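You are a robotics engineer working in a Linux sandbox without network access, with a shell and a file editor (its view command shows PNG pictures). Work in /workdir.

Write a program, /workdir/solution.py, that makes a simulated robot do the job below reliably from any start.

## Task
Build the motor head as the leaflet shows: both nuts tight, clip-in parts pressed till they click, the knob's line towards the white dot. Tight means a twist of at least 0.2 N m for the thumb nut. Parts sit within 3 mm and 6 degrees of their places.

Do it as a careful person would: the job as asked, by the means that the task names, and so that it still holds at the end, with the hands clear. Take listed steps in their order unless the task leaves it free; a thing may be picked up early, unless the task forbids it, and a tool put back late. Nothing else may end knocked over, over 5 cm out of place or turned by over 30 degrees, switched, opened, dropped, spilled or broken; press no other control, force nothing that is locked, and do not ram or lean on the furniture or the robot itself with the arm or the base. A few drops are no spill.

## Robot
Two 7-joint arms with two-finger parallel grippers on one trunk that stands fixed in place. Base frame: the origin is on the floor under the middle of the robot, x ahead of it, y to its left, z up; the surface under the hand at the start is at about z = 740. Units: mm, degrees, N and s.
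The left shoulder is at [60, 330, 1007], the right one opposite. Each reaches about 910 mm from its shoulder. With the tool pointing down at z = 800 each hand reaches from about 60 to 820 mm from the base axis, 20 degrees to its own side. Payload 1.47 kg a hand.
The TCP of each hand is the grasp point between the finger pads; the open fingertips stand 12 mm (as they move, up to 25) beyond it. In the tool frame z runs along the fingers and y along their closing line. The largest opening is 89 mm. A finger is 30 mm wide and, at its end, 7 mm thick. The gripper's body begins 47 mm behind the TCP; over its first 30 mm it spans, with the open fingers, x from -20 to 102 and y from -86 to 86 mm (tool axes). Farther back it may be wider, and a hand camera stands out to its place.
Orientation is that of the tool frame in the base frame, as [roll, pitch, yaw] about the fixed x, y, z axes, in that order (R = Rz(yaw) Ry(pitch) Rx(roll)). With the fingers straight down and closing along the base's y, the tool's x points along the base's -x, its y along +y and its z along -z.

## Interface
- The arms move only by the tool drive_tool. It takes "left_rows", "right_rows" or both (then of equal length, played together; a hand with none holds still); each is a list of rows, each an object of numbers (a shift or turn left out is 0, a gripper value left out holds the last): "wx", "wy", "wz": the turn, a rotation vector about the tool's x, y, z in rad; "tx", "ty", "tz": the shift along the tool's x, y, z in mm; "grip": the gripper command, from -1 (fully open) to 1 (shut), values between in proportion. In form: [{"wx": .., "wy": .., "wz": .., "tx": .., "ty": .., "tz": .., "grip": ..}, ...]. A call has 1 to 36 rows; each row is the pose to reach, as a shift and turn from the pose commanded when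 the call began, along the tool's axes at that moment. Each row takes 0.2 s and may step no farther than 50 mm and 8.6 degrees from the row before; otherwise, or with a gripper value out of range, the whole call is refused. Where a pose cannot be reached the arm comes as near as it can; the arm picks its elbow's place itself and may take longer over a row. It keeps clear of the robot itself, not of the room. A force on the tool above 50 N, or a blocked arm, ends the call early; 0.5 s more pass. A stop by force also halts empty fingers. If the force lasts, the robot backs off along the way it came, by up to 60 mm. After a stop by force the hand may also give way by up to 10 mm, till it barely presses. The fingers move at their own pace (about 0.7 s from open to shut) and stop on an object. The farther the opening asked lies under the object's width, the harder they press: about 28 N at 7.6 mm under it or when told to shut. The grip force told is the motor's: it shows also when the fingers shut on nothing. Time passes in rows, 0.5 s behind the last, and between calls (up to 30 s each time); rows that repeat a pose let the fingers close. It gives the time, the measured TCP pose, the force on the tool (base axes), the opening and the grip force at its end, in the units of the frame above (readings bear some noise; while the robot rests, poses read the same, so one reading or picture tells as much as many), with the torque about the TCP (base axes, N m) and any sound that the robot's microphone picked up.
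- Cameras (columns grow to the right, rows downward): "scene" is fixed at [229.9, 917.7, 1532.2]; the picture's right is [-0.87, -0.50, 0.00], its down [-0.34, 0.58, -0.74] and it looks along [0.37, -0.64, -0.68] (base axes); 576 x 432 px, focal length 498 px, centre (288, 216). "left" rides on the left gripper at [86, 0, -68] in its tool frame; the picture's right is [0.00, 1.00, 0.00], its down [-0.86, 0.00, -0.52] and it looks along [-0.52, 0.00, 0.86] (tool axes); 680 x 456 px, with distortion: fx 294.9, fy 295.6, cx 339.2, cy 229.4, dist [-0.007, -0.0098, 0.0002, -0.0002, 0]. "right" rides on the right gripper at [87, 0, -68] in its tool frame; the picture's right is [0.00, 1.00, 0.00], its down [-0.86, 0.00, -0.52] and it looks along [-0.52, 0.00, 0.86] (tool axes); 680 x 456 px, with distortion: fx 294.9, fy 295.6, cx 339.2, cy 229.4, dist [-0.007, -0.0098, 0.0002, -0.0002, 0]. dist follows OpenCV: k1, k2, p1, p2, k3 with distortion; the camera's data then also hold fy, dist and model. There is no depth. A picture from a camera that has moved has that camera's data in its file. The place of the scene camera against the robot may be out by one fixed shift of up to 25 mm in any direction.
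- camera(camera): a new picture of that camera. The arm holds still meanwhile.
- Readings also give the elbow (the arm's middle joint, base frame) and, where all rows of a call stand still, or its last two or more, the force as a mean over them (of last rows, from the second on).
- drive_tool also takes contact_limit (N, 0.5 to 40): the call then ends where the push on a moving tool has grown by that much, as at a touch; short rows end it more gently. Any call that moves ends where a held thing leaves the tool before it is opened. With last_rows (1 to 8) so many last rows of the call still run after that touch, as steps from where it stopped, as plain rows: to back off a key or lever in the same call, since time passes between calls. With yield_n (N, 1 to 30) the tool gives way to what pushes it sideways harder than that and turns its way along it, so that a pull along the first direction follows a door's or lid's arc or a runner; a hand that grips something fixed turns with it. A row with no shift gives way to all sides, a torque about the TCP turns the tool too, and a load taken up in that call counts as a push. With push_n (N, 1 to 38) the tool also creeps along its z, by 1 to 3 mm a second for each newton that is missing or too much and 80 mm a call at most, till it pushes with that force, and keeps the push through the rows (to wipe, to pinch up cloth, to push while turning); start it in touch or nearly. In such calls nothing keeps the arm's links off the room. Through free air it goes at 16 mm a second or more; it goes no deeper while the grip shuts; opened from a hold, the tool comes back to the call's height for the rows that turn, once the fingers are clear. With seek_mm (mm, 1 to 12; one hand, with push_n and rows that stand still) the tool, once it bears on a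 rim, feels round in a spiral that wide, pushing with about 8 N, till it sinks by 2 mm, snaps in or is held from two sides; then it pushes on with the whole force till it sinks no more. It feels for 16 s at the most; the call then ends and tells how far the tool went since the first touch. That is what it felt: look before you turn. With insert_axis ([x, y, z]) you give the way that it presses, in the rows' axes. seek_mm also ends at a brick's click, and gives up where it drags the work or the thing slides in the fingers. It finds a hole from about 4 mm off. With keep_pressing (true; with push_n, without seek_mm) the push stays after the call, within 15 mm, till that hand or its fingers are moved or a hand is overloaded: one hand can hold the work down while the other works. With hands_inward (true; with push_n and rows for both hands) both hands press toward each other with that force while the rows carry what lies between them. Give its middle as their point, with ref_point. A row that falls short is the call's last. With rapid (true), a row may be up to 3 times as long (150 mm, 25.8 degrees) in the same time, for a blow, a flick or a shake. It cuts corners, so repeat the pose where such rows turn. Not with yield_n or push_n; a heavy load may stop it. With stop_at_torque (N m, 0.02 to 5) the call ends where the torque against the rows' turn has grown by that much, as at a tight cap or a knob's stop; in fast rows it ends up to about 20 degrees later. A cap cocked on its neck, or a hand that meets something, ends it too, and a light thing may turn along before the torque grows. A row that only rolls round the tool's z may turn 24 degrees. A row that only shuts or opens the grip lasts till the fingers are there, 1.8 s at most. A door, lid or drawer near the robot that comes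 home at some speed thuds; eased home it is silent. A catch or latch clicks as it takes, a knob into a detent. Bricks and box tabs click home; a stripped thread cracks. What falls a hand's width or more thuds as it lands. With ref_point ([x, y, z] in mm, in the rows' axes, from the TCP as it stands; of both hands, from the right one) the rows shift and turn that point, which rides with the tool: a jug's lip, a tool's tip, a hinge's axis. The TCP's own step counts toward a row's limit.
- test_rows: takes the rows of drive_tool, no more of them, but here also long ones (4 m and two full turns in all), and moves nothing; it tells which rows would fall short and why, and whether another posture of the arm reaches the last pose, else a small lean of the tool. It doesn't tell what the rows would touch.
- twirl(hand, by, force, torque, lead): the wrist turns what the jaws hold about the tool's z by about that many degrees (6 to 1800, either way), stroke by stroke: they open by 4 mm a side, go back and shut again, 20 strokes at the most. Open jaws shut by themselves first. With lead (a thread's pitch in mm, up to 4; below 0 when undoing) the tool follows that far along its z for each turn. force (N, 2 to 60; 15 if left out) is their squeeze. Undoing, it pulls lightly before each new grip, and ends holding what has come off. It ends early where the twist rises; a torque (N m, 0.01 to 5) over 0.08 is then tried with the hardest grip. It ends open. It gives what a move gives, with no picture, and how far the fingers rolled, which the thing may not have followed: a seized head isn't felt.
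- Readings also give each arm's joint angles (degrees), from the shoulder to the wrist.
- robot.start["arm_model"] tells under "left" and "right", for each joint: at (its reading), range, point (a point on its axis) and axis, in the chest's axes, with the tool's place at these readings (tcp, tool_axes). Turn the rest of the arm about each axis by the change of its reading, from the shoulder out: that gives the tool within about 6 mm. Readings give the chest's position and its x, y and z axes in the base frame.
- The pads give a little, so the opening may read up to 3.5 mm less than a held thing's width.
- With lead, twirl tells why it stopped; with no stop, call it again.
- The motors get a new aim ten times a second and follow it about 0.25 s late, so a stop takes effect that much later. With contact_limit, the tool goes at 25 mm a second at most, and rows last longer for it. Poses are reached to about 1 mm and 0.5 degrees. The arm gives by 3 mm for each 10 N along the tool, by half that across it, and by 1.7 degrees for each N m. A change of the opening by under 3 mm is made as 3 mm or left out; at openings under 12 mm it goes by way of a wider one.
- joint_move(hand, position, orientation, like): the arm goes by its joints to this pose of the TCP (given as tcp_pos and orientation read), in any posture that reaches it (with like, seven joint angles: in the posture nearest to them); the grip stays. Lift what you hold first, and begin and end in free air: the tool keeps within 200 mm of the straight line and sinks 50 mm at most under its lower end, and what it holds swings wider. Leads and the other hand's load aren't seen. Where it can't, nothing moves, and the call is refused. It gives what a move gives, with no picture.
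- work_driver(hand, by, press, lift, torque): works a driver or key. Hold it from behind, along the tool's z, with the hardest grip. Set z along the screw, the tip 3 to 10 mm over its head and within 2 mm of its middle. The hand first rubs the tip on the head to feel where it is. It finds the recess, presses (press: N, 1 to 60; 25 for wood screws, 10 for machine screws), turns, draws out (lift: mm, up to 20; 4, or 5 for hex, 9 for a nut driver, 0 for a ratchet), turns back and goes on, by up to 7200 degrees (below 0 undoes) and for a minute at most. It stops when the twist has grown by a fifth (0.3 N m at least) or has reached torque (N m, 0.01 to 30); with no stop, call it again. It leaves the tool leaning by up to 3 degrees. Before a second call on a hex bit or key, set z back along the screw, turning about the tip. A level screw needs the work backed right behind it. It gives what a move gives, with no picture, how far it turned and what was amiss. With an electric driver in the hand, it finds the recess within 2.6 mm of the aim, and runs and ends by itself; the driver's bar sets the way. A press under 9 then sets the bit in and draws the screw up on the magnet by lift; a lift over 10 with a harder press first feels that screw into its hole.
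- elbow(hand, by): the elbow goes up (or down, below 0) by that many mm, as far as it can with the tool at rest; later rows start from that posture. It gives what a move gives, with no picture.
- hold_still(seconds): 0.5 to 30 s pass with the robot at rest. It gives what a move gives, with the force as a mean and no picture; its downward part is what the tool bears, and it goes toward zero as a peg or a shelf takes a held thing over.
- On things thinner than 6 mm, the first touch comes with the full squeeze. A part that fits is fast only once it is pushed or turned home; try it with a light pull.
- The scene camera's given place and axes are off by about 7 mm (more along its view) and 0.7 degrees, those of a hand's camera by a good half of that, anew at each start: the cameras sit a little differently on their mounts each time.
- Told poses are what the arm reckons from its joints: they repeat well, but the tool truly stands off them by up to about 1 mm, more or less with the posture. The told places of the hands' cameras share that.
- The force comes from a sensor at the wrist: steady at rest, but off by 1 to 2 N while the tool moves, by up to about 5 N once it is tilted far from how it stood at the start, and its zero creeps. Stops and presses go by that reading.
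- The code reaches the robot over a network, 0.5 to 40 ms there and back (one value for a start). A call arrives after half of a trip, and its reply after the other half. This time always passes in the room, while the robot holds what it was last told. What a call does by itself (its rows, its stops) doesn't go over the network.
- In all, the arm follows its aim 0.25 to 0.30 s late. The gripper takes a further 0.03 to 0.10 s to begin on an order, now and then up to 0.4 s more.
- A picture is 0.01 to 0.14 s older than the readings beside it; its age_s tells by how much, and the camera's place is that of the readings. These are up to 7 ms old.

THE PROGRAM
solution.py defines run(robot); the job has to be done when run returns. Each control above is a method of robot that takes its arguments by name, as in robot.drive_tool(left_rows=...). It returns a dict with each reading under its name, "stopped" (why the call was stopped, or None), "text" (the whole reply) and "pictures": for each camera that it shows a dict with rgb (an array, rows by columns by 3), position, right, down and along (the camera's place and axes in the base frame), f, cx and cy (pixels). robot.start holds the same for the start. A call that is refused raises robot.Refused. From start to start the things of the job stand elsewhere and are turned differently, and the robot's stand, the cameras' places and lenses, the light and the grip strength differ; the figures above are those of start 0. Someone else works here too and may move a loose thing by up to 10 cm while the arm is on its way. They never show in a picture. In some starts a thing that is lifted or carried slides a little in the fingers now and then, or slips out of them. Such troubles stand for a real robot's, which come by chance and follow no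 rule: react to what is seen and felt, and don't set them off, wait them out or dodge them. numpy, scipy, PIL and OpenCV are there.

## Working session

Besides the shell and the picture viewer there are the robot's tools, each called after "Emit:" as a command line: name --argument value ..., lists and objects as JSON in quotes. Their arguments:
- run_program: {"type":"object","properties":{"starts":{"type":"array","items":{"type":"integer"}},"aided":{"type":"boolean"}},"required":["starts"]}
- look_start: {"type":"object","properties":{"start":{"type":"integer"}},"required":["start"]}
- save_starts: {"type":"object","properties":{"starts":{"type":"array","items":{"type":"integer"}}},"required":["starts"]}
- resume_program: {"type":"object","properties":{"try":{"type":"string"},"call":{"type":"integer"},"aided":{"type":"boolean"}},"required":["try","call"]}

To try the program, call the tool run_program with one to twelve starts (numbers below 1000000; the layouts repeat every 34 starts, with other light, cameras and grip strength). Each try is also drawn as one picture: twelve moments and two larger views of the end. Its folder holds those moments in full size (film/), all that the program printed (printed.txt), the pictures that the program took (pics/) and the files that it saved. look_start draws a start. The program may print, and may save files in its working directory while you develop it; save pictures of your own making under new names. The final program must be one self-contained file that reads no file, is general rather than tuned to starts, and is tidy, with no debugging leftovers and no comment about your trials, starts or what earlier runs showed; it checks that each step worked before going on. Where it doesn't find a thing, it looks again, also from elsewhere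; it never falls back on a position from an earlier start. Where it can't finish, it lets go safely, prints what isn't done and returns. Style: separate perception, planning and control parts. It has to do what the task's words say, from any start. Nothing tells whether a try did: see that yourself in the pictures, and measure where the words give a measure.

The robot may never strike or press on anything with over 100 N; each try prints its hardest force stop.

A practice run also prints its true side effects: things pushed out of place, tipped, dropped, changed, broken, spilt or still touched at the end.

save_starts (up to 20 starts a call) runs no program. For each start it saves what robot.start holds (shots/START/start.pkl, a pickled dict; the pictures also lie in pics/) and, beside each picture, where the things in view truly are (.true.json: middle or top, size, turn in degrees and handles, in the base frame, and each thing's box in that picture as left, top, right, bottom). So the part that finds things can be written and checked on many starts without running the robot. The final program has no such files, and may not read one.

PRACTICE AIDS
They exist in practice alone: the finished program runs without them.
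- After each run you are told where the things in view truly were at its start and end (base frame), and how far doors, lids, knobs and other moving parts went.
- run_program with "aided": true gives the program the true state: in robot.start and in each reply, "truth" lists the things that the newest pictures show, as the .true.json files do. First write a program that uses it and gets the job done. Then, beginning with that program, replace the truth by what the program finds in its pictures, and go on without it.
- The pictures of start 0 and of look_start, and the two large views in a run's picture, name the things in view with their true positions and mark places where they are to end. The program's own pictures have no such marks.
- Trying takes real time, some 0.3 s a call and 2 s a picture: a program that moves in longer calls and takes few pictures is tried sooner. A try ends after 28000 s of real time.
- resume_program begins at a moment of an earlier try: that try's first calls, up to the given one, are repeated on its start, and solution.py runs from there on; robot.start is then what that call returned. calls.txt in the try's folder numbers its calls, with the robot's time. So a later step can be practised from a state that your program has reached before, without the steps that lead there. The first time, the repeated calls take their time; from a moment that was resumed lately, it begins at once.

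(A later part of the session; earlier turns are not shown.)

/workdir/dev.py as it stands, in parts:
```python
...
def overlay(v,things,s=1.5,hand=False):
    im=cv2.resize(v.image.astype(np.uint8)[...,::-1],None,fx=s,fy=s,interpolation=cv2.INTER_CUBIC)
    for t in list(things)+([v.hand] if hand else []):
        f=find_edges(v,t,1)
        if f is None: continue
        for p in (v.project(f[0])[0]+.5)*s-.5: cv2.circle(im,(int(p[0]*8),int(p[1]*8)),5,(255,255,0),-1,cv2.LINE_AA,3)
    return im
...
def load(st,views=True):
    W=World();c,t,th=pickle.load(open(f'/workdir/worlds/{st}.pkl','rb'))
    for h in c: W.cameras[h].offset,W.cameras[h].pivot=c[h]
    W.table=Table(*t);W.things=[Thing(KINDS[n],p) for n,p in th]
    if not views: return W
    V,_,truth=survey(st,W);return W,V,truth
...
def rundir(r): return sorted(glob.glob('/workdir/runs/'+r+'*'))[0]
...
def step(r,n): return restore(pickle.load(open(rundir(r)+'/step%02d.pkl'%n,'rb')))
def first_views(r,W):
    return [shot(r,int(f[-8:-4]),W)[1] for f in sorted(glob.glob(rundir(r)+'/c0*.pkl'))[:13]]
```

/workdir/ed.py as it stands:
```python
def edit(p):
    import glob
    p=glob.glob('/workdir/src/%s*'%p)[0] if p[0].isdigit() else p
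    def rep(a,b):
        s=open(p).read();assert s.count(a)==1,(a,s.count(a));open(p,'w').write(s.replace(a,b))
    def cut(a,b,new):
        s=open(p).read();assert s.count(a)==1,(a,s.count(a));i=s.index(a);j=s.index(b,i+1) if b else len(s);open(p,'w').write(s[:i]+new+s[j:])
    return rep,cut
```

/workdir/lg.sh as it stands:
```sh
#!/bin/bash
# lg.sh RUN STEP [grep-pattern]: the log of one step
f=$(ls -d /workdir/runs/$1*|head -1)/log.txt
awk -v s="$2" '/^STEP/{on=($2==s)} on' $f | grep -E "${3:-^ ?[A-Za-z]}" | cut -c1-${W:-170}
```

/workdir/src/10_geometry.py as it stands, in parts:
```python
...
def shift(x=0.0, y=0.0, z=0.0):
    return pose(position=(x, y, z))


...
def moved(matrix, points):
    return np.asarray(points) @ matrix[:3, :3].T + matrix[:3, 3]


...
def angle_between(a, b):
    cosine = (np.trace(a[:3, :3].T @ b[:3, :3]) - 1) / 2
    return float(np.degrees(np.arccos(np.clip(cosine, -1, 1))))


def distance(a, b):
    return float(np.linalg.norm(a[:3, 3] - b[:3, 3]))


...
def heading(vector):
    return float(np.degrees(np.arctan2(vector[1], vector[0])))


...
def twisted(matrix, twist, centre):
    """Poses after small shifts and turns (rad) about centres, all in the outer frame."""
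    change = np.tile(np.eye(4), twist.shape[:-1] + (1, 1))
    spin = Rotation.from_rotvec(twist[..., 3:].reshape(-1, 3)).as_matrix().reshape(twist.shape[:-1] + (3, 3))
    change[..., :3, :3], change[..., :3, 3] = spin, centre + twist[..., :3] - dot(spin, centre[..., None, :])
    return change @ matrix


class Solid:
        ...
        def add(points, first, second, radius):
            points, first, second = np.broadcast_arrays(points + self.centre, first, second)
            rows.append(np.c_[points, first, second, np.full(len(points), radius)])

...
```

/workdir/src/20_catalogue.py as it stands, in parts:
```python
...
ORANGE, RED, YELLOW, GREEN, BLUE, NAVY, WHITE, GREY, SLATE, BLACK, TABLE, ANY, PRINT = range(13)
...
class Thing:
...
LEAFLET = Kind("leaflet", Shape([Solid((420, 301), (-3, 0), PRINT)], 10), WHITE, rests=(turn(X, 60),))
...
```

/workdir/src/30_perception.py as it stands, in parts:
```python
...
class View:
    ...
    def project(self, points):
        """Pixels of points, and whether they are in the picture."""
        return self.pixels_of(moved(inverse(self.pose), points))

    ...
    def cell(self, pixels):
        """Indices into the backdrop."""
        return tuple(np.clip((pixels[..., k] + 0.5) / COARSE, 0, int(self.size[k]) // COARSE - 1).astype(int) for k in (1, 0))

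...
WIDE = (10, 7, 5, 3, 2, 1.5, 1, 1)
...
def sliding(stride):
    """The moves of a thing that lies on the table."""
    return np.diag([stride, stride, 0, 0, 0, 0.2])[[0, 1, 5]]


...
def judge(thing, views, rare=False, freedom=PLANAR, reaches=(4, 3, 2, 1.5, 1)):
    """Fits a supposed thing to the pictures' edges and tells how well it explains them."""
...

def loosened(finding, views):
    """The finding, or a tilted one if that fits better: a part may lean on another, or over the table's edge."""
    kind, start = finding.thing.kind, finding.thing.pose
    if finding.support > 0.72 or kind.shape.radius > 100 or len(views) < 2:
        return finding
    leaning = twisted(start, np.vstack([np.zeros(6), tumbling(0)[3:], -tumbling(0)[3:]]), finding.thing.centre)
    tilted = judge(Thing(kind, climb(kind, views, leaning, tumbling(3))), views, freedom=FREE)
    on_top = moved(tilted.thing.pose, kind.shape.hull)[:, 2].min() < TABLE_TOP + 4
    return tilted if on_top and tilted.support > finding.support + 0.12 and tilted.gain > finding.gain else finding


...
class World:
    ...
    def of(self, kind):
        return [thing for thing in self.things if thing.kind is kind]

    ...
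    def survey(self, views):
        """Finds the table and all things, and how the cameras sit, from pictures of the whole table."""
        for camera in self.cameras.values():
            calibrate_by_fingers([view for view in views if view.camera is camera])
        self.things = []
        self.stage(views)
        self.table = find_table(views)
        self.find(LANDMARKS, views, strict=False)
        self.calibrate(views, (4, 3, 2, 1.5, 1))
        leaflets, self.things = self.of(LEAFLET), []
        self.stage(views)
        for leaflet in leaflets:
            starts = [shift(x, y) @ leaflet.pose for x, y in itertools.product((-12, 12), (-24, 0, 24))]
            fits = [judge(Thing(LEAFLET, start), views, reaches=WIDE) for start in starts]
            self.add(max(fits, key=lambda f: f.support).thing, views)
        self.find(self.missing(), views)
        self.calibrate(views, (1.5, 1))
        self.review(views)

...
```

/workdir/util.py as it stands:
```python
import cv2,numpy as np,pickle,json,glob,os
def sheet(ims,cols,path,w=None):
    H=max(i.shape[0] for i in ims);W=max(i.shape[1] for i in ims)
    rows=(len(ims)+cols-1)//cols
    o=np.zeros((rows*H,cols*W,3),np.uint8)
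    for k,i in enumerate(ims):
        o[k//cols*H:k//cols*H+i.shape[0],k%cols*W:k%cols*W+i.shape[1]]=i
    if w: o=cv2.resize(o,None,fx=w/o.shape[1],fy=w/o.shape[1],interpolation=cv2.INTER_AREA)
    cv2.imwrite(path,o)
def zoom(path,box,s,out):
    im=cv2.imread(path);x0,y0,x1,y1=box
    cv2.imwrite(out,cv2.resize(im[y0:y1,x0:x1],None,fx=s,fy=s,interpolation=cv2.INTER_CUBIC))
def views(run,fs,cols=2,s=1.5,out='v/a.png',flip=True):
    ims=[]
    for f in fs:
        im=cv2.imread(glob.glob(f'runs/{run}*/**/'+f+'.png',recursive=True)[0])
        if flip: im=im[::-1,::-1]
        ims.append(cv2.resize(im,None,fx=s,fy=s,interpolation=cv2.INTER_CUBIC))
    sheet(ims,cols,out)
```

View /workdir/v/a.png

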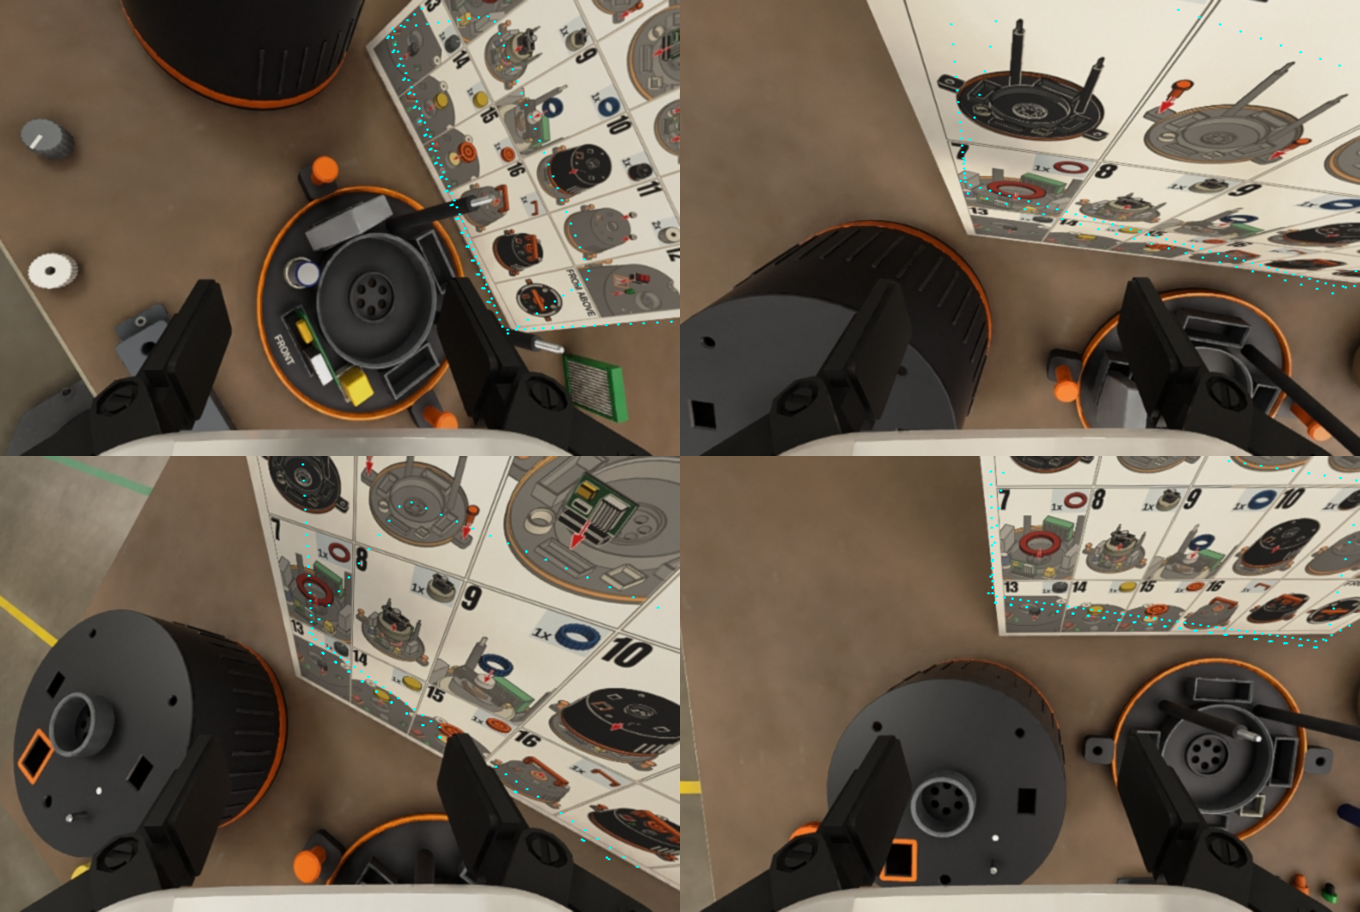

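```bash
cd /workdir && sed -n '1,/^def calibrate_by_fingers/p' src/30_perception.py; sed -n '/^def colour_samples/,/^def colour_gain/p' src/30_perception.py
```

```text
# ======================================================================================
# Perception
# ======================================================================================

COARSE = 2  # pixels of a picture to one of its backdrop, each way
FARTHEST = 980  # how far ahead of the robot things are looked for


def likelihoods():
    """Log of the chance that a surface of each colour (rows) is labelled with each colour (columns)."""
    chances = np.full((PRINT + 1, ANY + 1), 0.01)
    for colour in (ORANGE, RED, YELLOW, GREEN, BLUE, NAVY):
        chances[colour, [colour, BLACK]] = 0.85, 0.03
    neutrals = [WHITE, GREY, SLATE, BLACK]
    chances[WHITE, neutrals] = 0.55, 0.3, 0.06, 0.01
    chances[GREY, [TABLE, ANY, *neutrals]] = 0.025, 0.035, 0.04, 0.5, 0.33, 0.04
    chances[SLATE, neutrals] = 0.01, 0.08, 0.62, 0.2
    chances[BLACK, neutrals] = 0.005, 0.02, 0.3, 0.6
    chances[TABLE, [TABLE, ANY, *neutrals]] = 0.88, 0.02, 0.01, 0.015, 0.02, 0.02
    chances[[ANY, PRINT]] = 0.025
    chances[ANY, [TABLE, ANY, *neutrals]] = 0.14, 0.1, 0.12, 0.16, 0.16, 0.16
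    chances[PRINT, [TABLE, ANY, *neutrals]] = 0.02, 0.04, 0.42, 0.22, 0.09, 0.06
    chances[[BLUE, NAVY, NAVY, ORANGE], [NAVY, BLUE, BLACK, RED]] = 0.06, 0.06, 0.1, 0.03
    return np.log(chances).astype(np.float32)


LIKELIHOOD = likelihoods()


def hue_saturation_value(image):
    hue, saturation, value = cv2.split(cv2.cvtColor(image.astype(np.float32), cv2.COLOR_RGB2HSV))
    return (hue + 30) % 360 - 30, saturation, value


def label_colours(image, table_tone):
    """Names the colour of each pixel, after balancing the picture by the table's known tone."""
    hue, saturation, value = hue_saturation_value(image * (140, 110, 90) / table_tone)
    labels = np.select([value > 215, value > 125, value > 60], [WHITE, GREY, SLATE], BLACK)
    tinted = (saturation > 0.22) & (value * saturation > 14)
    labels[tinted] = ANY
    for colour, low, high, least in ((TABLE, 12, 36, 0), (ORANGE, 13, 35, 0.58), (RED, -20, 13, 0.48),
                                     (YELLOW, 35, 72, 0.45), (GREEN, 80, 160, 0.3), (BLUE, 195, 225, 0.42),
                                     (NAVY, 225, 265, 0.3)):
        labels[tinted & (hue > low) & (hue <= high) & (saturation > least)] = colour
    labels[(labels == ORANGE) & (value < 75)] = TABLE
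    return labels.astype(np.int8)


@dataclass(eq=False)
class Camera:
    """What has been learnt of a hand's camera: how it sits against its told place, and how the table looks in it."""
    offset: np.ndarray = field(default_factory=lambda: np.eye(4))
    pivot: np.ndarray = field(default_factory=lambda: np.zeros(3))
    table_tone: np.ndarray = field(default_factory=lambda: np.array([140.0, 110.0, 90.0]))


class View:
    """One picture of a hand's camera, freed of distortion, with what is known to be in it."""

    def __init__(self, picture, camera, hand):
        self.camera, self.hand = camera, hand
        axes = np.stack([picture["right"], picture["down"], picture["along"]], 1)
        self.told = pose(Rotation.from_matrix(axes).as_matrix(), picture["position"])
        self.focal = np.array([picture["f"], picture.get("fy", picture["f"])], np.float32)
        self.middle = np.array([picture["cx"], picture["cy"]], np.float32) - 0.5
        lens = np.array([[self.focal[0], 0, self.middle[0]], [0, self.focal[1], self.middle[1]], [0, 0, 1]])
        self.size = np.array(picture["rgb"].shape[1::-1])
        maps = cv2.initUndistortRectifyMap(lens, np.asarray(picture.get("dist", np.zeros(5)), float), None, lens,
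                                           tuple(self.size), cv2.CV_32FC1)
        straight = cv2.remap(picture["rgb"].astype(np.float32), *maps, cv2.INTER_CUBIC, borderMode=cv2.BORDER_REPLICATE)
        self.image = cv2.GaussianBlur(np.clip(straight, 0, 255), (0, 0), 0.6)
        small = cv2.resize(self.image, tuple(self.size // COARSE), interpolation=cv2.INTER_AREA)
        hue, saturation, value = hue_saturation_value(small)
        brown = (hue > 15) & (hue < 42) & (saturation > 0.22) & (saturation < 0.58) & (value > 60)
        if brown.mean() > 0.06:
            camera.table_tone = np.median(small[brown], 0)
        self.colours = label_colours(small, camera.table_tone)
        self.bare = (self.colours == TABLE) & (np.abs(small.mean(2) / camera.table_tone.mean() - 0.97) < 0.25)
        self.stage([], None)

    @property
    def pose(self):
        return self.told @ self.camera.offset

    @property
    def eye(self):
        return self.pose[:3, 3]

    def project(self, points):
        """Pixels of points, and whether they are in the picture."""
        return self.pixels_of(moved(inverse(self.pose), points))

    def pixels_of(self, local):
        depth = np.maximum(local[..., 2], 1)
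        u, v = (local[..., k] / depth * self.focal[k] + self.middle[k] for k in (0, 1))
        return np.stack([u, v], -1), (depth > 15) & (u > 3) & (v > 3) & (u < self.size[0] - 4) & (v < self.size[1] - 4)

    def rays(self, low, high):
        """The lines of sight through a window of the backdrop."""
        cells = np.stack(np.meshgrid(np.arange(low[0], high[0]), np.arange(low[1], high[1])), -1)
        flat = ((cells + 0.5) * COARSE - 0.5 - self.middle) / self.focal
        return unit(np.concatenate([flat, np.ones_like(flat[..., :1])], -1)) @ self.pose[:3, :3].T

    def stage(self, things, table):
        """Makes the backdrop anew: the depth, the owner and the colour of what is known at each pixel."""
        shape = self.colours.shape
        self.depth, self.owner = np.full(shape, np.inf, np.float32), np.zeros(shape, np.int64)
        self.shown = np.full(shape, ANY, np.int8)
        if table is not None:
            rays = self.rays((0, 0), shape[::-1])
            ground = self.eye + rays * (TABLE_TOP - self.eye[2]) / np.minimum(rays[..., 2:], -1e-3)
            self.shown[table.inset(ground) > 0] = TABLE
        for thing in [self.hand, *things]:
            self.paint(thing)

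    def paint(self, thing):
        """Adds a thing to the backdrop."""
        back, to_camera = inverse(thing.pose), inverse(self.pose) @ thing.pose
        eye = moved(back, self.eye)
        for solid in thing.kind.shape.solids:
            local = moved(to_camera, solid.hull_points())
            if local[:, 2].max() < 15 or (thing is self.hand and solid.clearance(eye) < 10):
                continue
            pixels = (local[:, :2] / np.maximum(local[:, 2:], 5) * self.focal + self.middle) / COARSE
            low, high = (np.clip(p, 0, self.size // COARSE).astype(int) for p in (pixels.min(0), pixels.max(0) + 1))
            if (high <= low).any():
                continue
            rays = self.rays(low, high).reshape(-1, 3) @ back[:3, :3].T
            depth = solid.hit(eye, np.where(np.abs(rays) < 1e-9, 1e-9, rays)).reshape((high - low)[::-1])
            window = np.s_[low[1]:high[1], low[0]:high[0]]
            nearer = depth < self.depth[window]
            self.depth[window][nearer], self.owner[window][nearer] = depth[nearer], id(thing)
            self.shown[window][nearer] = solid.colour

    def cell(self, pixels):
        """Indices into the backdrop."""
        return tuple(np.clip((pixels[..., k] + 0.5) / COARSE, 0, int(self.size[k]) // COARSE - 1).astype(int) for k in (1, 0))

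    def hidden(self, pixels, ranges, thing=None):
        """Whether something else stands before points at these pixels and distances."""
        cell = self.cell(pixels)
        return (self.depth[cell] < ranges - 2) & (self.owner[cell] != id(thing))

    def gain(self, colour, pixels):
        """How much better a colour explains pixels than the backdrop does."""
        cell = self.cell(pixels)
        return LIKELIHOOD[colour, self.colours[cell]] - LIKELIHOOD[self.shown[cell], self.colours[cell]]

    def sample(self, pixels):
        pixels = pixels.astype(np.float32)
        return cv2.remap(self.image, pixels[..., 0], pixels[..., 1], cv2.INTER_LINEAR, borderMode=cv2.BORDER_REPLICATE)


@dataclass
class Table:
    """The table's top as a rectangle."""
    low: np.ndarray
    high: np.ndarray

    def inset(self, points):
        """How far points lie inside its edges, seen from above."""
        return np.minimum(points[..., :2] - self.low, self.high - points[..., :2]).min(-1)


def ground_grid(low, high, spacing, height):
    xs, ys = (np.arange(a, b + spacing / 2, spacing) for a, b in zip(low, high))
    return np.stack(np.broadcast_arrays(xs[:, None], ys[None], height), -1)


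def find_table(views):
    """Finds the table's borders as long straight edges in its plane, on which the pictures agree."""
    grid = ground_grid((200, -800), (1300, 1200), 4, TABLE_TOP)
    steps = []
    for view in views:
        pixels, seen = view.project(grid)
        tones = np.where((seen & ~view.hidden(pixels, np.inf))[..., None], np.log(view.sample(pixels) + 10), np.nan)
        steps.append([np.abs(np.roll(tones, 1, axis) - np.roll(tones, -1, axis)).max(2) for axis in (0, 1)])
    steps = np.array(steps, np.float32)
    borne_out = (steps > 0.05).sum(0) > 0.6 * np.isfinite(steps).sum(0)
    xs, ys = grid[:, 0, 0], grid[0, :, 1]
    across = borne_out[0][:, (ys > -350) & (ys < 750)].mean(1)
    front, back = (xs[side > max(0.35, 0.8 * side.max())] for side in (across * (xs < 500), across * (xs > 950)))
    along = ndimage.uniform_filter1d(borne_out[1][(xs > 450) & (xs < 900)].mean(0), 3)
    right = ys[(along + np.interp(ys + TABLE_WIDTH, ys, along, right=-1)).argmax()]
    return Table(np.array([front.max(initial=xs[0]) - 3, right]), np.array([back.min(initial=xs[-1]), right + TABLE_WIDTH]))


# ---- Fitting by edges ----

def find_edges(view, thing, reach):
    """Pairs the thing's edges with those of a picture, within about that many pixels.

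    Gives the points, the pixels that each moves per mm of shift, how far off the picture's edge is, and a weight.
    """
    shape, eye = thing.kind.shape, view.eye
    if not view.project(moved(thing.pose, shape.hull))[1].any():
        return None
    local_eye = moved(inverse(thing.pose), eye)
    points, tangents, probes, _, outline = shape.contours(local_eye)
    points, tangents = moved(thing.pose, points), tangents @ thing.pose[:3, :3].T
    pixels, seen = view.project(points)
    ranges = np.linalg.norm(points - eye, axis=1)
    for nudge in ((0, 0), (3, 0), (-3, 0), (0, 3), (0, -3)):
        seen &= ~view.hidden(pixels + nudge, ranges - 2 * any(nudge), thing)
    seen[seen] = ~np.isfinite(shape.hit(probes[seen], unit(local_eye - probes[seen])))
    if seen.sum() < 4:
        return None
    points, tangents, pixels, outline = points[seen], tangents[seen], pixels[seen], outline[seen]
    along = unit(view.project(points + 0.3 * tangents)[0] - pixels)
    across = np.stack([-along[:, 1], along[:, 0]], 1)
    gains = np.stack([dot(view.project(points + 0.1 * axis)[0] - pixels, across) / 0.1 for axis in (X, Y, Z)], 1)
    steps = np.arange(-np.ceil(2.5 * reach) - 1, np.ceil(2.5 * reach) + 1.1, 0.5)
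    line = pixels[:, None] + steps[:, None] * across[:, None]
    profile = sum(view.sample(line + k * along[:, None]) for k in (-1.2, 0, 1.2)) / 3
    slope, steps = np.linalg.norm(profile[:, 2:] - profile[:, :-2], axis=2), steps[1:-1]
    peaks = (slope[:, 1:-1] >= slope[:, 2:]) & (slope[:, 1:-1] > slope[:, :-2])
    merit = np.sqrt(slope[:, 1:-1]) * peaks * np.exp(-0.5 * (steps[1:-1] / reach) ** 2)
    rows, best = np.arange(len(merit)), merit.argmax(1) + 1
    before, peak, after = (slope[rows, best + k] for k in (-1, 0, 1))
    offsets = steps[best] + 0.25 * (before - after) / np.minimum(before - 2 * peak + after, -1e-6)
    weights = np.clip((peak - 3) / 15, 0, 1) * (merit.max(1) > 0) * np.where(outline, 1, 0.6)
    return points, gains, offsets, weights


FIXED = np.zeros((6, 6))
PLANAR = np.diag([10, 10, 0, 0, 0, 0.15])
FREE = np.diag([5, 5, 5, 0.08, 0.08, 0.15])
WIDE = (10, 7, 5, 3, 2, 1.5, 1, 1)


def fit_edges(things, views, freedom=PLANAR, reaches=(3, 2, 1.5, 1, 1), camera_freedom=FIXED):
    """Moves things, and cameras on their mounts, till the things' edges lie on those of the pictures.

    The columns of a freedom are the shifts and turns that may be made, each of its likely size.
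    Gives for each thing how many points of its edges the pictures bear out, and how many they should show.
    """
    cameras = list(dict.fromkeys(view.camera for view in views))
    starts = {item: 6 * k for k, item in enumerate([*things, *cameras])}
    total = np.zeros(6 * len(starts))
    for reach in reaches:
        normal, pull, support = np.eye(len(total)), -total, {thing: np.zeros(2) for thing in things}
        for view, thing in itertools.product(views, things):
            found = find_edges(view, thing, reach)
            if found is None:
                continue
            points, gains, offsets, weights = found
            support[thing] += ((np.abs(offsets) < 1.2) & (weights > 0.1)).sum(), len(offsets)
            axes, pivot = view.pose[:3, :3], moved(view.pose, view.camera.pivot)
            rows = np.c_[np.c_[gains, np.cross(points - thing.centre, gains)] @ freedom,
                         -np.c_[gains @ axes, np.cross(points - pivot, gains) @ axes] @ camera_freedom]
            index = np.r_[starts[thing] + np.arange(6), starts[view.camera] + np.arange(6)]
            weighted = rows * (weights / (1 + (offsets / (0.6 * reach)) ** 2) / reach ** 2)[:, None]
            normal[np.ix_(index, index)] += weighted.T @ rows
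            pull[index] += weighted.T @ offsets
        step = np.linalg.solve(normal, pull)
        total = total + step
        for thing in things:
            thing.pose = twisted(thing.pose, freedom @ step[starts[thing]:][:6], thing.centre)
        for camera in cameras:
            camera.offset = camera.offset @ twisted(np.eye(4), camera_freedom @ step[starts[camera]:][:6], camera.pivot)
    return list(support.values())


def calibrate_by_fingers(views):
def colour_samples(kind, count=160):
    """Points of a kind's surface, its rarer colours favoured: points, normals, colours and areas."""
    shape = kind.shape
    colours = np.array([solid.colour for solid in shape.solids])[shape.owner]
    chance = np.bincount(colours)[colours] ** -0.6 * (colours != MIRROR)
    marks = (np.arange(count) + np.arange(count) * 0.618 % 1) / count
    chosen = np.searchsorted(np.cumsum(chance) / chance.sum(), marks, "right")
    areas = shape.spacing ** 2 * chance.sum() / (count * chance[chosen])
    return shape.points[chosen].astype(np.float32), shape.normals[chosen].astype(np.float32), colours[chosen], areas


def colour_gain(kind, poses, views, count=160):
```

```bash
cd /workdir && ./py - <<'E'
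from ed import edit
rep,cut=edit('30')
rep('''def loosened(finding, views):''','''def framed(leaflet, views):
    """The leaflet's pose, about a rough one, in which the table shows just outside its outline and not inside."""
    rim, best = LEAFLET.shape.edges[::2, :3], leaflet.pose
    steps = np.array(list(itertools.product(range(-3, 4), repeat=3)))
    for stride in (20, 10, 5, 2.5):
        poses = twisted(best, steps * (1, 1, stride / 40) @ sliding(stride), moved(best, LEAFLET.shape.centre))
        rims = [rim * (1 + s * stride / 150) @ poses[:, :3, :3].transpose(0, 2, 1) + poses[:, None, :3, 3] for s in (1, -1)]
        votes = np.zeros(len(poses))
        for view in views:
            pixels, seen = view.project(np.array(rims))
            outside, inside = (view.colours[view.cell(pixels)] == TABLE) & seen.all(0)
            votes += outside.sum(1) - inside.sum(1)
        best = poses[votes.argmax()]
    return best


def loosened(finding, views):''')
rep('''            starts = [shift(x, y) @ leaflet.pose for x, y in itertools.product((-12, 12), (-24, 0, 24))]
            fits = [judge(Thing(LEAFLET, start), views, reaches=WIDE) for start in starts]
            self.add(max(fits, key=lambda f: f.support).thing, views)
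''','''            self.add(Thing(LEAFLET, framed(leaflet, views)), views)
''')
E
./py - <<'E'
from dev import *
ims=[]
for d in sorted(glob.glob('runs/02[36]*')+glob.glob('runs/03[0-3]*')):
    W=step(d[5:],0);V=first_views(d[5:],W);l=W.of(LEAFLET)[0];t=time.time();n=Thing(LEAFLET,framed(l,V));dt=time.time()-t
    n2=Thing(LEAFLET,framed(Thing(LEAFLET,twisted(n.pose,np.r_[45,-45,0,0,0,.2],n.centre)),V))
    print(d[-2:],(n.centre-l.centre)[:2].round(),'%.1f'%angle_between(n.pose,l.pose),'re%.0f'%distance(n.pose,n2.pose),end=' | ')
    if distance(n.pose,l.pose)>12 and len(ims)<6: ims+=[overlay(V[3],[n],.6)]
print(dt)
ims+=[ims[0]*0]*(-len(ims)%3)
cv2.imwrite('v/a.png',np.vstack([np.hstack(ims[k:k+3]) for k in range(0,len(ims),3)]))
E
```

```text
36 [-2.  0.] 0.0 re0 | 38 [-2. -5.] 0.0 re0 | 39 [-2.  0.] 0.0 re0 | 42 [-2. 10.] 0.0 re0 | 45 [-2.  5.] 0.0 re0 | 50 [-47.  -2.] 14.3 re0 | 34 [-10.   5.] 0.7 re0 | 35 [-28.  -8.] 10.0 re0 | 42 [-23.  -8.] 10.0 re0 | 51 [-2.  0.] 0.0 re0 | 54 [-2.  0.] 0.0 re0 | 57 [-2. -2.] 0.0 re0 | 37 [0. 0.] 0.0 re0 | 44 [ -2. -10.] 0.0 re0 | 45 [-2.  2.] 0.0 re0 | 55 [-2.  0.] 0.0 re0 | 62 [0. 0.] 0.0 re0 | 66 [-2.  5.] 0.0 re0 | 43 [0. 0.] 0.0 re0 | 47 [ 0. -2.] 0.0 re0 | 49 [-2.  0.] 0.0 re0 | 60 [0. 0.] 0.0 re0 | 66 [-2.  5.] 0.0 re0 | 67 [ -2. -10.] 0.0 re0 | 40 [-2.  0.] 0.0 re0 | 41 [-2. 10.] 0.0 re0 | 43 [0. 0.] 0.0 re0 | 46 [-2.  2.] 0.0 re0 | 48 [0. 0.] 0.0 re0 | 49 [-2.  0.] 0.0 re0 | 35 [-2.  0.] 0.0 re0 | 37 [0. 0.] 0.0 re0 | 50 [-17.   0.] 7.9 re0 | 52 [-2.  0.] 0.0 re0 | 53 [0. 0.] 0.0 re0 | 56 [-10.  -2.] 5.7 re0 | 0.16217494010925293
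```

View /workdir/v/a.png

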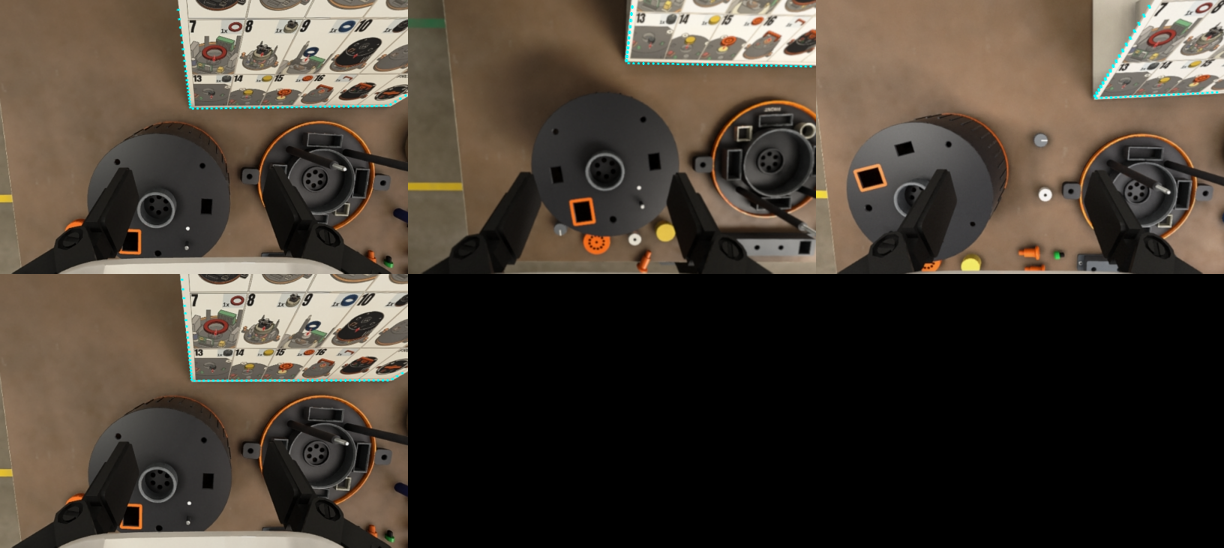

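```bash
cd /workdir && W=190 ./lg.sh 033_start50 2 'TRANSFER|SETBACK|DIFF speed|TRUE|track speed|grip=1.00|refind|known|set down|left the tool' | head -48; echo; W=230 ./lg.sh 033_start56 2 'TRANSFER|SETBACK|DIFF speed|TRUE|track speed|grip=1.00|refind|known|set down|left the tool' | head -24
```

```text
TRANSFER speed board [526.81 -75.11 748.  ] lean 90 left tilt 0>0 w60 to table [664.25 701.   748.  ]
 track speed board q4.0 s0.92 d[-0.76 -0.61  0.  ] r[-0.   -0.    0.36] i036_speed_board
 track speed board q4.6 s0.93 d[ 0.16 -0.43  0.  ] r[-0.    0.   -0.13] i037_speed_board
  #170 381s l drive 2r grip=1.00  p[535.2 -52.5 763.5] F[ 0.  -0.2  0. ] w68.0  
SETBACK the fingers didn't close on the speed board call 171
 track speed board q5.8 s0.89 d[0.89 1.25 0.  ] r[ 0.   -0.    0.25] i043_speed_board
 refind speed board q5.8 s0.88 [527.1  -74.92 748.  ] lean 90 i050_refind
 known 75558.5 0.88 75523.53
TRANSFER speed board [527.1  -74.91 748.  ] lean 90 left tilt 0>0 w60 to table [664.25 701.   748.  ]
 track speed board q5.5 s0.85 d[-0.36  0.24  0.  ] r[ 0.   -0.    0.12] i051_speed_board
 track speed board q5.1 s0.74 d[0.31 0.38 0.  ] r[ 0.   -0.   -0.01] i052_speed_board
  #196 452s l drive 2r grip=1.00  p[536.1 -49.6 763.5] F[0.  0.1 0. ] w68.0  
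SETBACK the fingers didn't close on the speed board call 197
 track speed board q5.8 s0.91 d[-0.5  -0.37  0.  ] r[ 0.   -0.   -0.17] i058_speed_board
TRANSFER speed board [526.54 -74.65 748.  ] lean 90 right tilt 15>15 w68 to table [475.75  59.   748.  ]
 track speed board q4.9 s0.93 d[-0.58 -0.41  0.  ] r[0.   0.   0.08] i066_speed_board
 track speed board q4.4 s0.89 d[ 0.01 -0.74  0.  ] r[ 0.   -0.    0.08] i067_speed_board
  #218 518s r drive 2r grip=1.00  p[531.4 -62.1 767.4] F[ 0.5  0.7 -0.9] w68.0  
 set down 0.1
TRANSFER speed board [500.  45. 748.] lean 90 left tilt 30>60 w68 to table [500. 345. 740.]
SETBACK the cover has been moved call 233
TRANSFER speed board [500.  45. 748.] lean 90 right tilt 30>60 w68 to table [515. 375. 740.]
 track speed board q4.9 s0.64 d[-0.81  1.22  0.  ] r[-0.   -0.   -0.26] i073_speed_board
 track speed board q4.3 s0.69 d[-0.06  0.05  0.  ] r[-0.  0.  0.] i074_speed_board
  #253 598s r drive 2r grip=1.00  p[511.3  39.2 765.4] F[ 0.2 -1.8  1.2] w68.0  
  #255 601s r drive 9r tx=-81.17 ty=0.14 tz=-138.82  p[510.6  38.7 872.8] F[ 0.  -1.8  1.2] w1.2 STOP stopped in row 5 (right hand): the held thing left the tool; the commanded pose is now t
SETBACK the speed board has shifted in the fingers call 255
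 DIFF speed board [517.  21. 748.] in deck [ 169.6 -102.3  -20. ] yaw 145.0 tilt 90.0 model off [-18.6  24.8 107.4]
SETBACK the speed board slipped out of the fingers call 258
 TRUE speed board [517.  21. 748.] in deck [ 169.6 -102.3  -20. ] yaw 145.0 tilt 90.0 model off None
 refind speed board q5.2 s0.92 [516.61  20.88 748.  ] lean 90 i086_refind
 known 55538.09 0.92 55720.28
TRANSFER speed board [516.61  20.89 748.  ] lean 90 left tilt 15>75 w68 to table [485. 525. 740.]
 track speed board q4.8 s0.75 d[-0.39  0.21  0.  ] r[-0.   -0.    0.27] i087_speed_board
 track speed board q4.5 s0.70 d[-0.12  0.53  0.  ] r[0.   0.   0.27] i088_speed_board
  #279 658s l drive 2r grip=1.00  p[530.3  10.1 765.6] F[0.3 0.1 0. ] w68.0  
 set down -0.29
TRANSFER speed board [485. 525. 768.] lean 0 left tilt 30>30 w68 to deck
 track speed board q4.4 s0.64 d[-0.41 -0.83  0.  ] r[ 0.   -0.   -0.95] i089_speed_board
 track speed board q5.5 s0.77 d[ 0.58 -0.36 -0.  ] r[-0.    0.   -0.59] i090_speed_board
  #300 705s l drive 2r grip=1.00  p[479.8 533.5 788.6] F[0.  0.2 0.3] w68.0  
  #327 750s l drive 2r grip=1.00  p[551.7 188.6 942.5] F[ 0.2  0.2 -0.1] w0.0  
 TRUE speed board [542. 190. 776.] in deck [ -0.5 -86.1   8. ] yaw 0.0 tilt 0.0 model off [-0.6  0.1 -0. ]

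TRANSFER speed board [ 810.52 -382.95  748.  ] lean 90 right tilt 30>30 w56 to table [499.   210.75 748.  ]
 track speed board q5.6 s0.74 d[-1.22  0.81  0.  ] r[-0.    0.    0.25] i034_speed_board
 track speed board q5.7 s0.86 d[ 1.53 -0.41  0.  ] r[-0.    0.   -0.22] i035_speed_board
  #132 298s r drive 2r grip=1.00  p[ 800.8 -381.   768.2] F[ 0.2 -0.1 -0.2] w56.3  
 set down 0.1
TRANSFER speed board [485. 235. 748.] lean 90 left tilt 60>30 w68 to deck
 track speed board q5.6 s0.90 d[-0.82  0.78  0.  ] r[0.   0.   1.02] i036_speed_board
 track speed board q6.2 s0.85 d[0.12 0.13 0.  ] r[ 0.    0.   -0.01] i037_speed_board
  #158 358s l drive 2r grip=1.00  p[477.7 247.2 764.1] F[2.  0.5 0.4] w67.9  
  #159 359s l drive 5r tx=17.32 tz=-10.00  p[477.5 247.2 784.4] F[1.6 0.4 0.2] w20.6 STOP stopped in row 5 (left hand): the held thing left the tool; the commanded pose is now the measured one
SETBACK the speed board has shifted in the fingers call 159
 DIFF speed board [484. 236. 748.] in deck [-142. -128.  -20.] yaw -58.0 tilt 90.0 model off [ 0.2 -0.  20.3]
SETBACK the speed board slipped out of the fingers call 162
 TRUE speed board [484. 236. 748.] in deck [-142. -128.  -20.] yaw -58.0 tilt 90.0 model off None
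 refind speed board q5.8 s0.86 [483.36 237.05 748.  ] lean 90 i047_refind
 known 71842.49 0.85 72109.97
TRANSFER speed board [483.36 237.04 748.  ] lean 90 left tilt 30>60 w68 to table [570. 320. 740.]
 track speed board q4.8 s0.58 d[ 0.73 -0.    0.  ] r[-0.   -0.   -0.18] i048_speed_board
 track speed board q4.3 s0.68 d[ 0.47 -1.56  0.  ] r[-0.    0.    0.03] i049_speed_board
  #185 403s l drive 2r grip=1.00  p[476.8 247.8 765.6] F[ 1.1 -0.3  0.1] w67.9  
 set down -0.66
TRANSFER speed board [570. 320. 768.] lean 0 left tilt 0>0 w68 to deck
 track speed board q3.9 s0.72 d[-0.73  0.06  0.  ] r[-0.   -0.   -1.31] i050_speed_board
 track speed board q4.6 s0.54 d[ 0.34 -0.21 -0.  ] r[ 0.   -0.   -0.18] i051_speed_board
```

```bash
cd /workdir && W=175 ./lg.sh 033_start53 11 'TRANSFER|SETBACK|DIFF|TRUE|HELD|hand cover|hold|track deck|set down' | sed -e 's/  */ /g' | head -60
```

```text
 track deck q1.9 s0.82 d[1. 2.24 0. ] r[0. 0. 0.1] i191_deck
TRANSFER cover [619.18 600.49 814.25] lean 0 left tilt 0>0 w52 to deck
 track deck q3.5 s0.83 d[-0.77 -1.9 0. ] r[0. 0. 0.05] i195_deck
 hand cover q1.7 s0.15 d[-0.45 -0.12 0.16] r[-0.04 -0.37 -0.59]; q3.6 s0.80 d[-0.22 0.03 5.5 ] r[ 0.23 -0.19 -0.22]; i198_hand
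 hold cover change 0.37 s0.15 q1.7 dw0.0
 HELD cover true-model in tool [-1.2 -0.1 4.2] tilt 0/0 yaw -87.0/-87.1
 hand cover q2.1 s0.20 d[-1.06 -0.08 -0.08] r[ 0.01 -0.16 -0.16]; q3.4 s0.60 d[ 0.19 -0.05 5.15] r[0.01 0.23 0.23]; i199_hand
 hold cover change 3.12 s0.60 q3.4 dw0.0
 HELD cover true-model in tool [-1. -0.1 4.9] tilt 0/0 yaw -87.0/-86.9
SETBACK the cover has slid in the fingers call 883
 set down 7.6
 track deck q3.1 s0.85 d[0.2 0.44 0. ] r[ 0. 0. -0.03] i200_deck
 track deck q4.0 s0.83 d[ 0.03 -1.17 -0. ] r[ 0. 0. -0.04] i206_deck
 track deck q3.2 s0.87 d[0.25 1.34 0. ] r[0. 0. 0.05] i213_deck
TRANSFER cover [639.74 570.22 814.25] lean 0 left tilt 0>0 w52 to deck
 track deck q3.2 s0.73 d[-0.28 -1.28 0. ] r[ 0. 0. -0.05] i219_deck
 hand cover q4.3 s0.83 d[-0.62 -0.09 0.1 ] r[-0.11 -0.22 0.05]; q4.4 s0.84 d[-0.61 -0.09 0.1 ] r[-0.12 -0.2 0.03]; i222_hand
 hold cover change 0.45 s0.83 q4.3 dw0.0
 HELD cover true-model in tool [-0.6 -1.4 -0.7] tilt 0/0 yaw -87.0/-86.7
 hand cover q1.8 s0.23 d[-1.81 0.6 0.62] r[-0. -1.39 -0.17]; q4.0 s0.82 d[0.26 0.91 6.07] r[-0.19 0.14 -0.01]; i223_hand
 hold cover change 3.59 s0.82 q4.0 dw0.0
 HELD cover true-model in tool [ 0.4 -0.4 5.8] tilt 0/0 yaw -87.0/-86.7
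SETBACK the cover has slid in the fingers call 931
 set down 6.3
 track deck q4.0 s0.86 d[-0.03 -0.22 0. ] r[0. 0. 0.09] i228_deck
 track deck q3.0 s0.86 d[0.25 1.5 0. ] r[ 0. 0. -0.01] i237_deck
TRANSFER cover [645.81 570.86 814.25] lean 0 left tilt 0>0 w52 to deck
 track deck q3.6 s0.78 d[-0.15 -0.46 0. ] r[0. 0. 0.08] i242_deck
 hand cover q3.1 s0.52 d[-0.07 -0.18 0.66] r[ 0.04 -0.1 -0.43]; q3.2 s0.54 d[-0.08 -0.2 0.66] r[ 0.03 -0.11 -0.95]; i245_hand
 hold cover change 0.45 s0.52 q3.1 dw0.0
 HELD cover true-model in tool [-0.1 1.2 -0.2] tilt 0/0 yaw 58.0/-86.7
 hand cover q3.4 s0.53 d[-0.13 -0.19 0.58] r[ 0.06 -0.09 -0.16]; q3.4 s0.54 d[-0.13 -0.19 0.58] r[ 0.06 -0.1 -0.38]; i246_hand
 hold cover change 0.44 s0.53 q3.4 dw0.0
 HELD cover true-model in tool [-1. 1. -0.1] tilt 0/0 yaw 58.0/-86.6
SETBACK the cover didn't go into its place call 1024
 set down 0.3
 track deck q4.0 s0.82 d[-0.03 -0.99 0. ] r[ 0. 0. -0.03] i247_deck
 track deck q2.6 s0.85 d[0.93 1.7 0. ] r[0. 0. 0.03] i256_deck
TRANSFER cover [645.46 570.46 814.25] lean 0 left tilt 0>0 w52 to deck
 track deck q3.3 s0.69 d[ 0.54 -0.59 0. ] r[ 0. 0. -0.07] i262_deck
 hand cover q4.1 s0.87 d[-0.87 0.22 0.31] r[-0.08 -0.33 0.1 ]; q4.1 s0.87 d[-0.86 0.22 0.32] r[-0.08 -0.33 0.1 ]; i265_hand
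 hold cover change 0.70 s0.87 q4.1 dw0.0
 HELD cover true-model in tool [-0.3 -0.7 0.5] tilt 0/0 yaw -87.0/-86.6
 hand cover q4.4 s0.87 d[ 0.21 -0.47 -0.03] r[ 0.03 -0.02 -0.05]; q4.3 s0.87 d[ 0.22 -0.49 -0.02] r[ 0.03 -0.01 -0.03]; i266_hand
 hold cover change 0.40 s0.87 q4.4 dw0.0
 HELD cover true-model in tool [ 0.8 -1.1 -0.1] tilt 0/0 yaw -86.0/-86.7
 TRUE cover [617. 181. 823.] in deck [0. 0. 8.8] yaw 0.0 tilt 0.0 model off [-0.1 1.2 -0.8]
```

```bash
cd /workdir && W=175 ./lg.sh 033_start56 11 'TRANSFER|SETBACK|DIFF|TRUE|HELD|hold|set down|lowered' | sed -e 's/  */ /g' | head -60;  ./lg.sh 033_start56 11 peck | head -22 | sed -e 's/  */ /g;s/peck cover//;s/gap.*//' | tr '\n' ';'
```

```text
TRANSFER cover [673. 473.41 814.25] lean 0 left tilt 0>0 w52 to deck
 hold cover change 1.45 s0.42 q3.0 dw0.0
 HELD cover true-model in tool [-0.1 0.7 2.9] tilt 0/0 yaw -90.0/-90.2
 hold cover change 2.29 s0.63 q3.6 dw0.0
 HELD cover true-model in tool [-0.5 1.2 3.3] tilt 0/0 yaw -90.0/-90.3
SETBACK the cover didn't go into its place call 930
 set down 3.9
TRANSFER cover [644.28 455.52 814.25] lean 0 left tilt 0>0 w52 to deck
 hold cover change 0.58 s0.87 q4.2 dw-0.4
 HELD cover true-model in tool [-0.9 0.1 -1.3] tilt 0/0 yaw -90.0/-90.9
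 hold cover change 3.28 s0.86 q4.2 dw-0.4
 HELD cover true-model in tool [-0.7 1.6 5.4] tilt 0/0 yaw -90.0/-90.1
SETBACK the cover has slid in the fingers call 973
 DIFF cover [611. 96. 860.] in deck [-1. 1. 45.8] yaw 0.0 tilt 0.0 model off [0.7 1.5 5.4]
 set down 5.68
TRANSFER cover [644.93 455.44 814.25] lean 0 left tilt 0>0 w52 to deck
TRANSFER cover [644.95 455.42 814.25] lean 0 left tilt 0>0 w52 to deck
 hold cover change 1.54 s0.53 q3.3 dw-0.8
 HELD cover true-model in tool [-1.8 0.4 1.6] tilt 0/0 yaw 30.0/-90.8
 hold cover change 1.59 s0.54 q3.7 dw-0.8
 HELD cover true-model in tool [-2.1 0.2 1.4] tilt 1/0 yaw 30.0/-89.8
SETBACK the cover didn't go into its place call 1076
 set down 2.2
TRANSFER cover [645.01 455.81 814.25] lean 0 left tilt 0>0 w52 to deck
 hold cover change 0.56 s0.53 q3.6 dw0.0
 HELD cover true-model in tool [ 0.2 -0.3 1. ] tilt 0/0 yaw 128.0/-90.7
 hold cover change 0.19 s0.50 q3.3 dw0.0
 HELD cover true-model in tool [ 0.3 -0.5 -0.9] tilt 0/0 yaw 128.0/-90.1
SETBACK the cover didn't go into its place call 1165
 set down 0.3
TRANSFER cover [644.25 454.75 814.25] lean 0 left tilt 0>0 w52 to deck
 hold cover change 0.18 s0.83 q4.5 dw0.0
 HELD cover true-model in tool [-0.6 0.2 0.5] tilt 0/0 yaw -91.0/-90.9
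 hold cover change 0.26 s0.82 q4.3 dw0.0
 HELD cover true-model in tool [-1.2 -0.1 -0.1] tilt 0/0 yaw -91.0/-90.1
 lowered cover 0.17
 TRUE cover [611. 96. 823.] in deck [-1. 1. 8.8] yaw -1.0 tilt 0.0 model off [-0.6 1.2 -0.8]
  aim [0. 0.] at [-0.32 0.36 9.7 ] ;  aim [ 0.63 -1.08] at [-0.31 0.14 10.6 ] ;  aim [0.7 1.28] at [-0.23 1. 12.9 ] ;  aim [-1.42 -0.54] at [-0.32 0.36 12.4 ] ;  aim [ 1.49 -0.57] at [-0.2 -0.03 12.7 ] ;  aim [-0.57 -1.49] at [-0.44 0.17 6.2 ] ;  aim [-0.32 -1.93] at [-0.22 0.19 6.9 ] ;  aim [-0.54 -2.05] at [-0.8 0.2 6.6] ;  aim [-0.75 -2.18] at [-0.34 0. 9.3 ] ;  aim [-0.07 -2.36] at [-0.33 -0.22 11.4 ] ;  aim [-2.07 -0.92] at [-1.52 0.24 11.7 ] ;  aim [ 0.71 -2.19] at [-0.34 0. 11. ] ;  aim [-1.31 -2.22] at [-0.48 0.04 12.3 ] ;  aim [ 1.14 -1.94] at [-0.2 -0.03 12.4 ] ;  aim [-0.84 -2.52] at [-0.31 0.14 14.3 ] ;  aim [-1.19 1.04] at [-1.14 1.16 4. ] ;  aim [-2.18 0.75] at [-2.17 1.14 5.3 ] ;  aim [-0.92 2.07] at [-1.52 2.21 3.8 ] ;  aim [-0.36 2.1 ] at [-0.8 2.17 4.1 ] ;  aim [-2.04 1.99] at [-2. 2.04 3.9 ] ;  aim [-1.43 2.93] at [-1.76 2.42 3.8 ] ;  aim [-2.68 1.61] at [-2.19 1.58 3.6 ] ;
```

```bash
cd /workdir && ./py - <<'E'
from dev import *
for r,a,b in (('033_start53',880,975),('033_start56',930,1125)):
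    s=''
    for f in sorted(glob.glob(rundir(r)+'/c*.pkl')):
        n=int(f[-8:-4])
        if a<=n<=b:
            d=pickle.load(open(f,'rb'));c=[p for k,p,_ in d['world']['things'] if k=='cover']
            s+=' %d:%s%s'%(n,c and round(heading(c[0][:3,0])),'h' if d['held'] is not None else '')
    print(r,s)
E
W=150 ./lg.sh 033_start53 11 'camera|track cover|find cover|TRANSFER|SETBACK' | sed -e 's/  */ /g' | sed -n 22,48p
```

```text
033_start53  882:-87h 896:120 898:120 900:120 902:120 904:120 906:120 908:120 910:120 912:120 914:120 916:120 918:120 927:-87h 930:-87h 944:120 946:120 948:120 950:120 952:120 954:120 956:120 958:120 960:120 962:-24 964:-24 966:-25 975:-87h
033_start56  943:-120 945:-120 947:-120 949:-120 951:-120 953:-120 956:-120 958:-120 960:-120 969:-91h 972:-90h 986:-60 988:-60 990:-60 992:-61 994:-61 996:-61 998:-60 1000:-60 1002:-60 1004:-60 1006:-60 1008:-176 1010:-176 1012:-176 1014:-176 1016:-176 1018:-177 1027:-91h 1030:-90h 1090:90 1092:90 1094:90 1096:90 1098:90 1100:90 1102:-8 1104:-8 1106:-9 1115:-91h 1118:-90h
 #910 camera
 #912 camera
 track cover q4.9 s0.93 d[0.03 0.23 0. ] r[0. 0. 0.01] i214_cover
TRANSFER cover [639.74 570.22 814.25] lean 0 left tilt 0>0 w52 to deck
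 #914 camera
 #916 camera
 track cover q4.6 s0.81 d[-0.09 -0.03 0. ] r[0. 0. 0.08] i220_cover
 #918 camera
 track cover q4.9 s0.87 d[-0.2 0.17 0. ] r[ 0. 0. -0.06] i221_cover
 #927 camera
 #930 camera
SETBACK the cover has slid in the fingers call 931
 #944 camera
 #946 camera
 #948 camera
 track cover q4.9 s0.95 d[0.54 1.4 0. ] r[-0. -0. -1.14] i224_cover
 #950 camera
 #952 camera
 #954 camera
 track cover q3.8 s0.88 d[-0.15 0.98 0. ] r[ 0. -0. -0.] i229_cover
 #956 camera
 #958 camera
 #960 camera
 track cover q3.6 s0.57 d[ 0.43 -1.53 -0. ] r[-0. 0. 0.8] i238_cover
TRANSFER cover [645.81 570.86 814.25] lean 0 left tilt 0>0 w52 to deck
 #962 camera
 #964 camera
```

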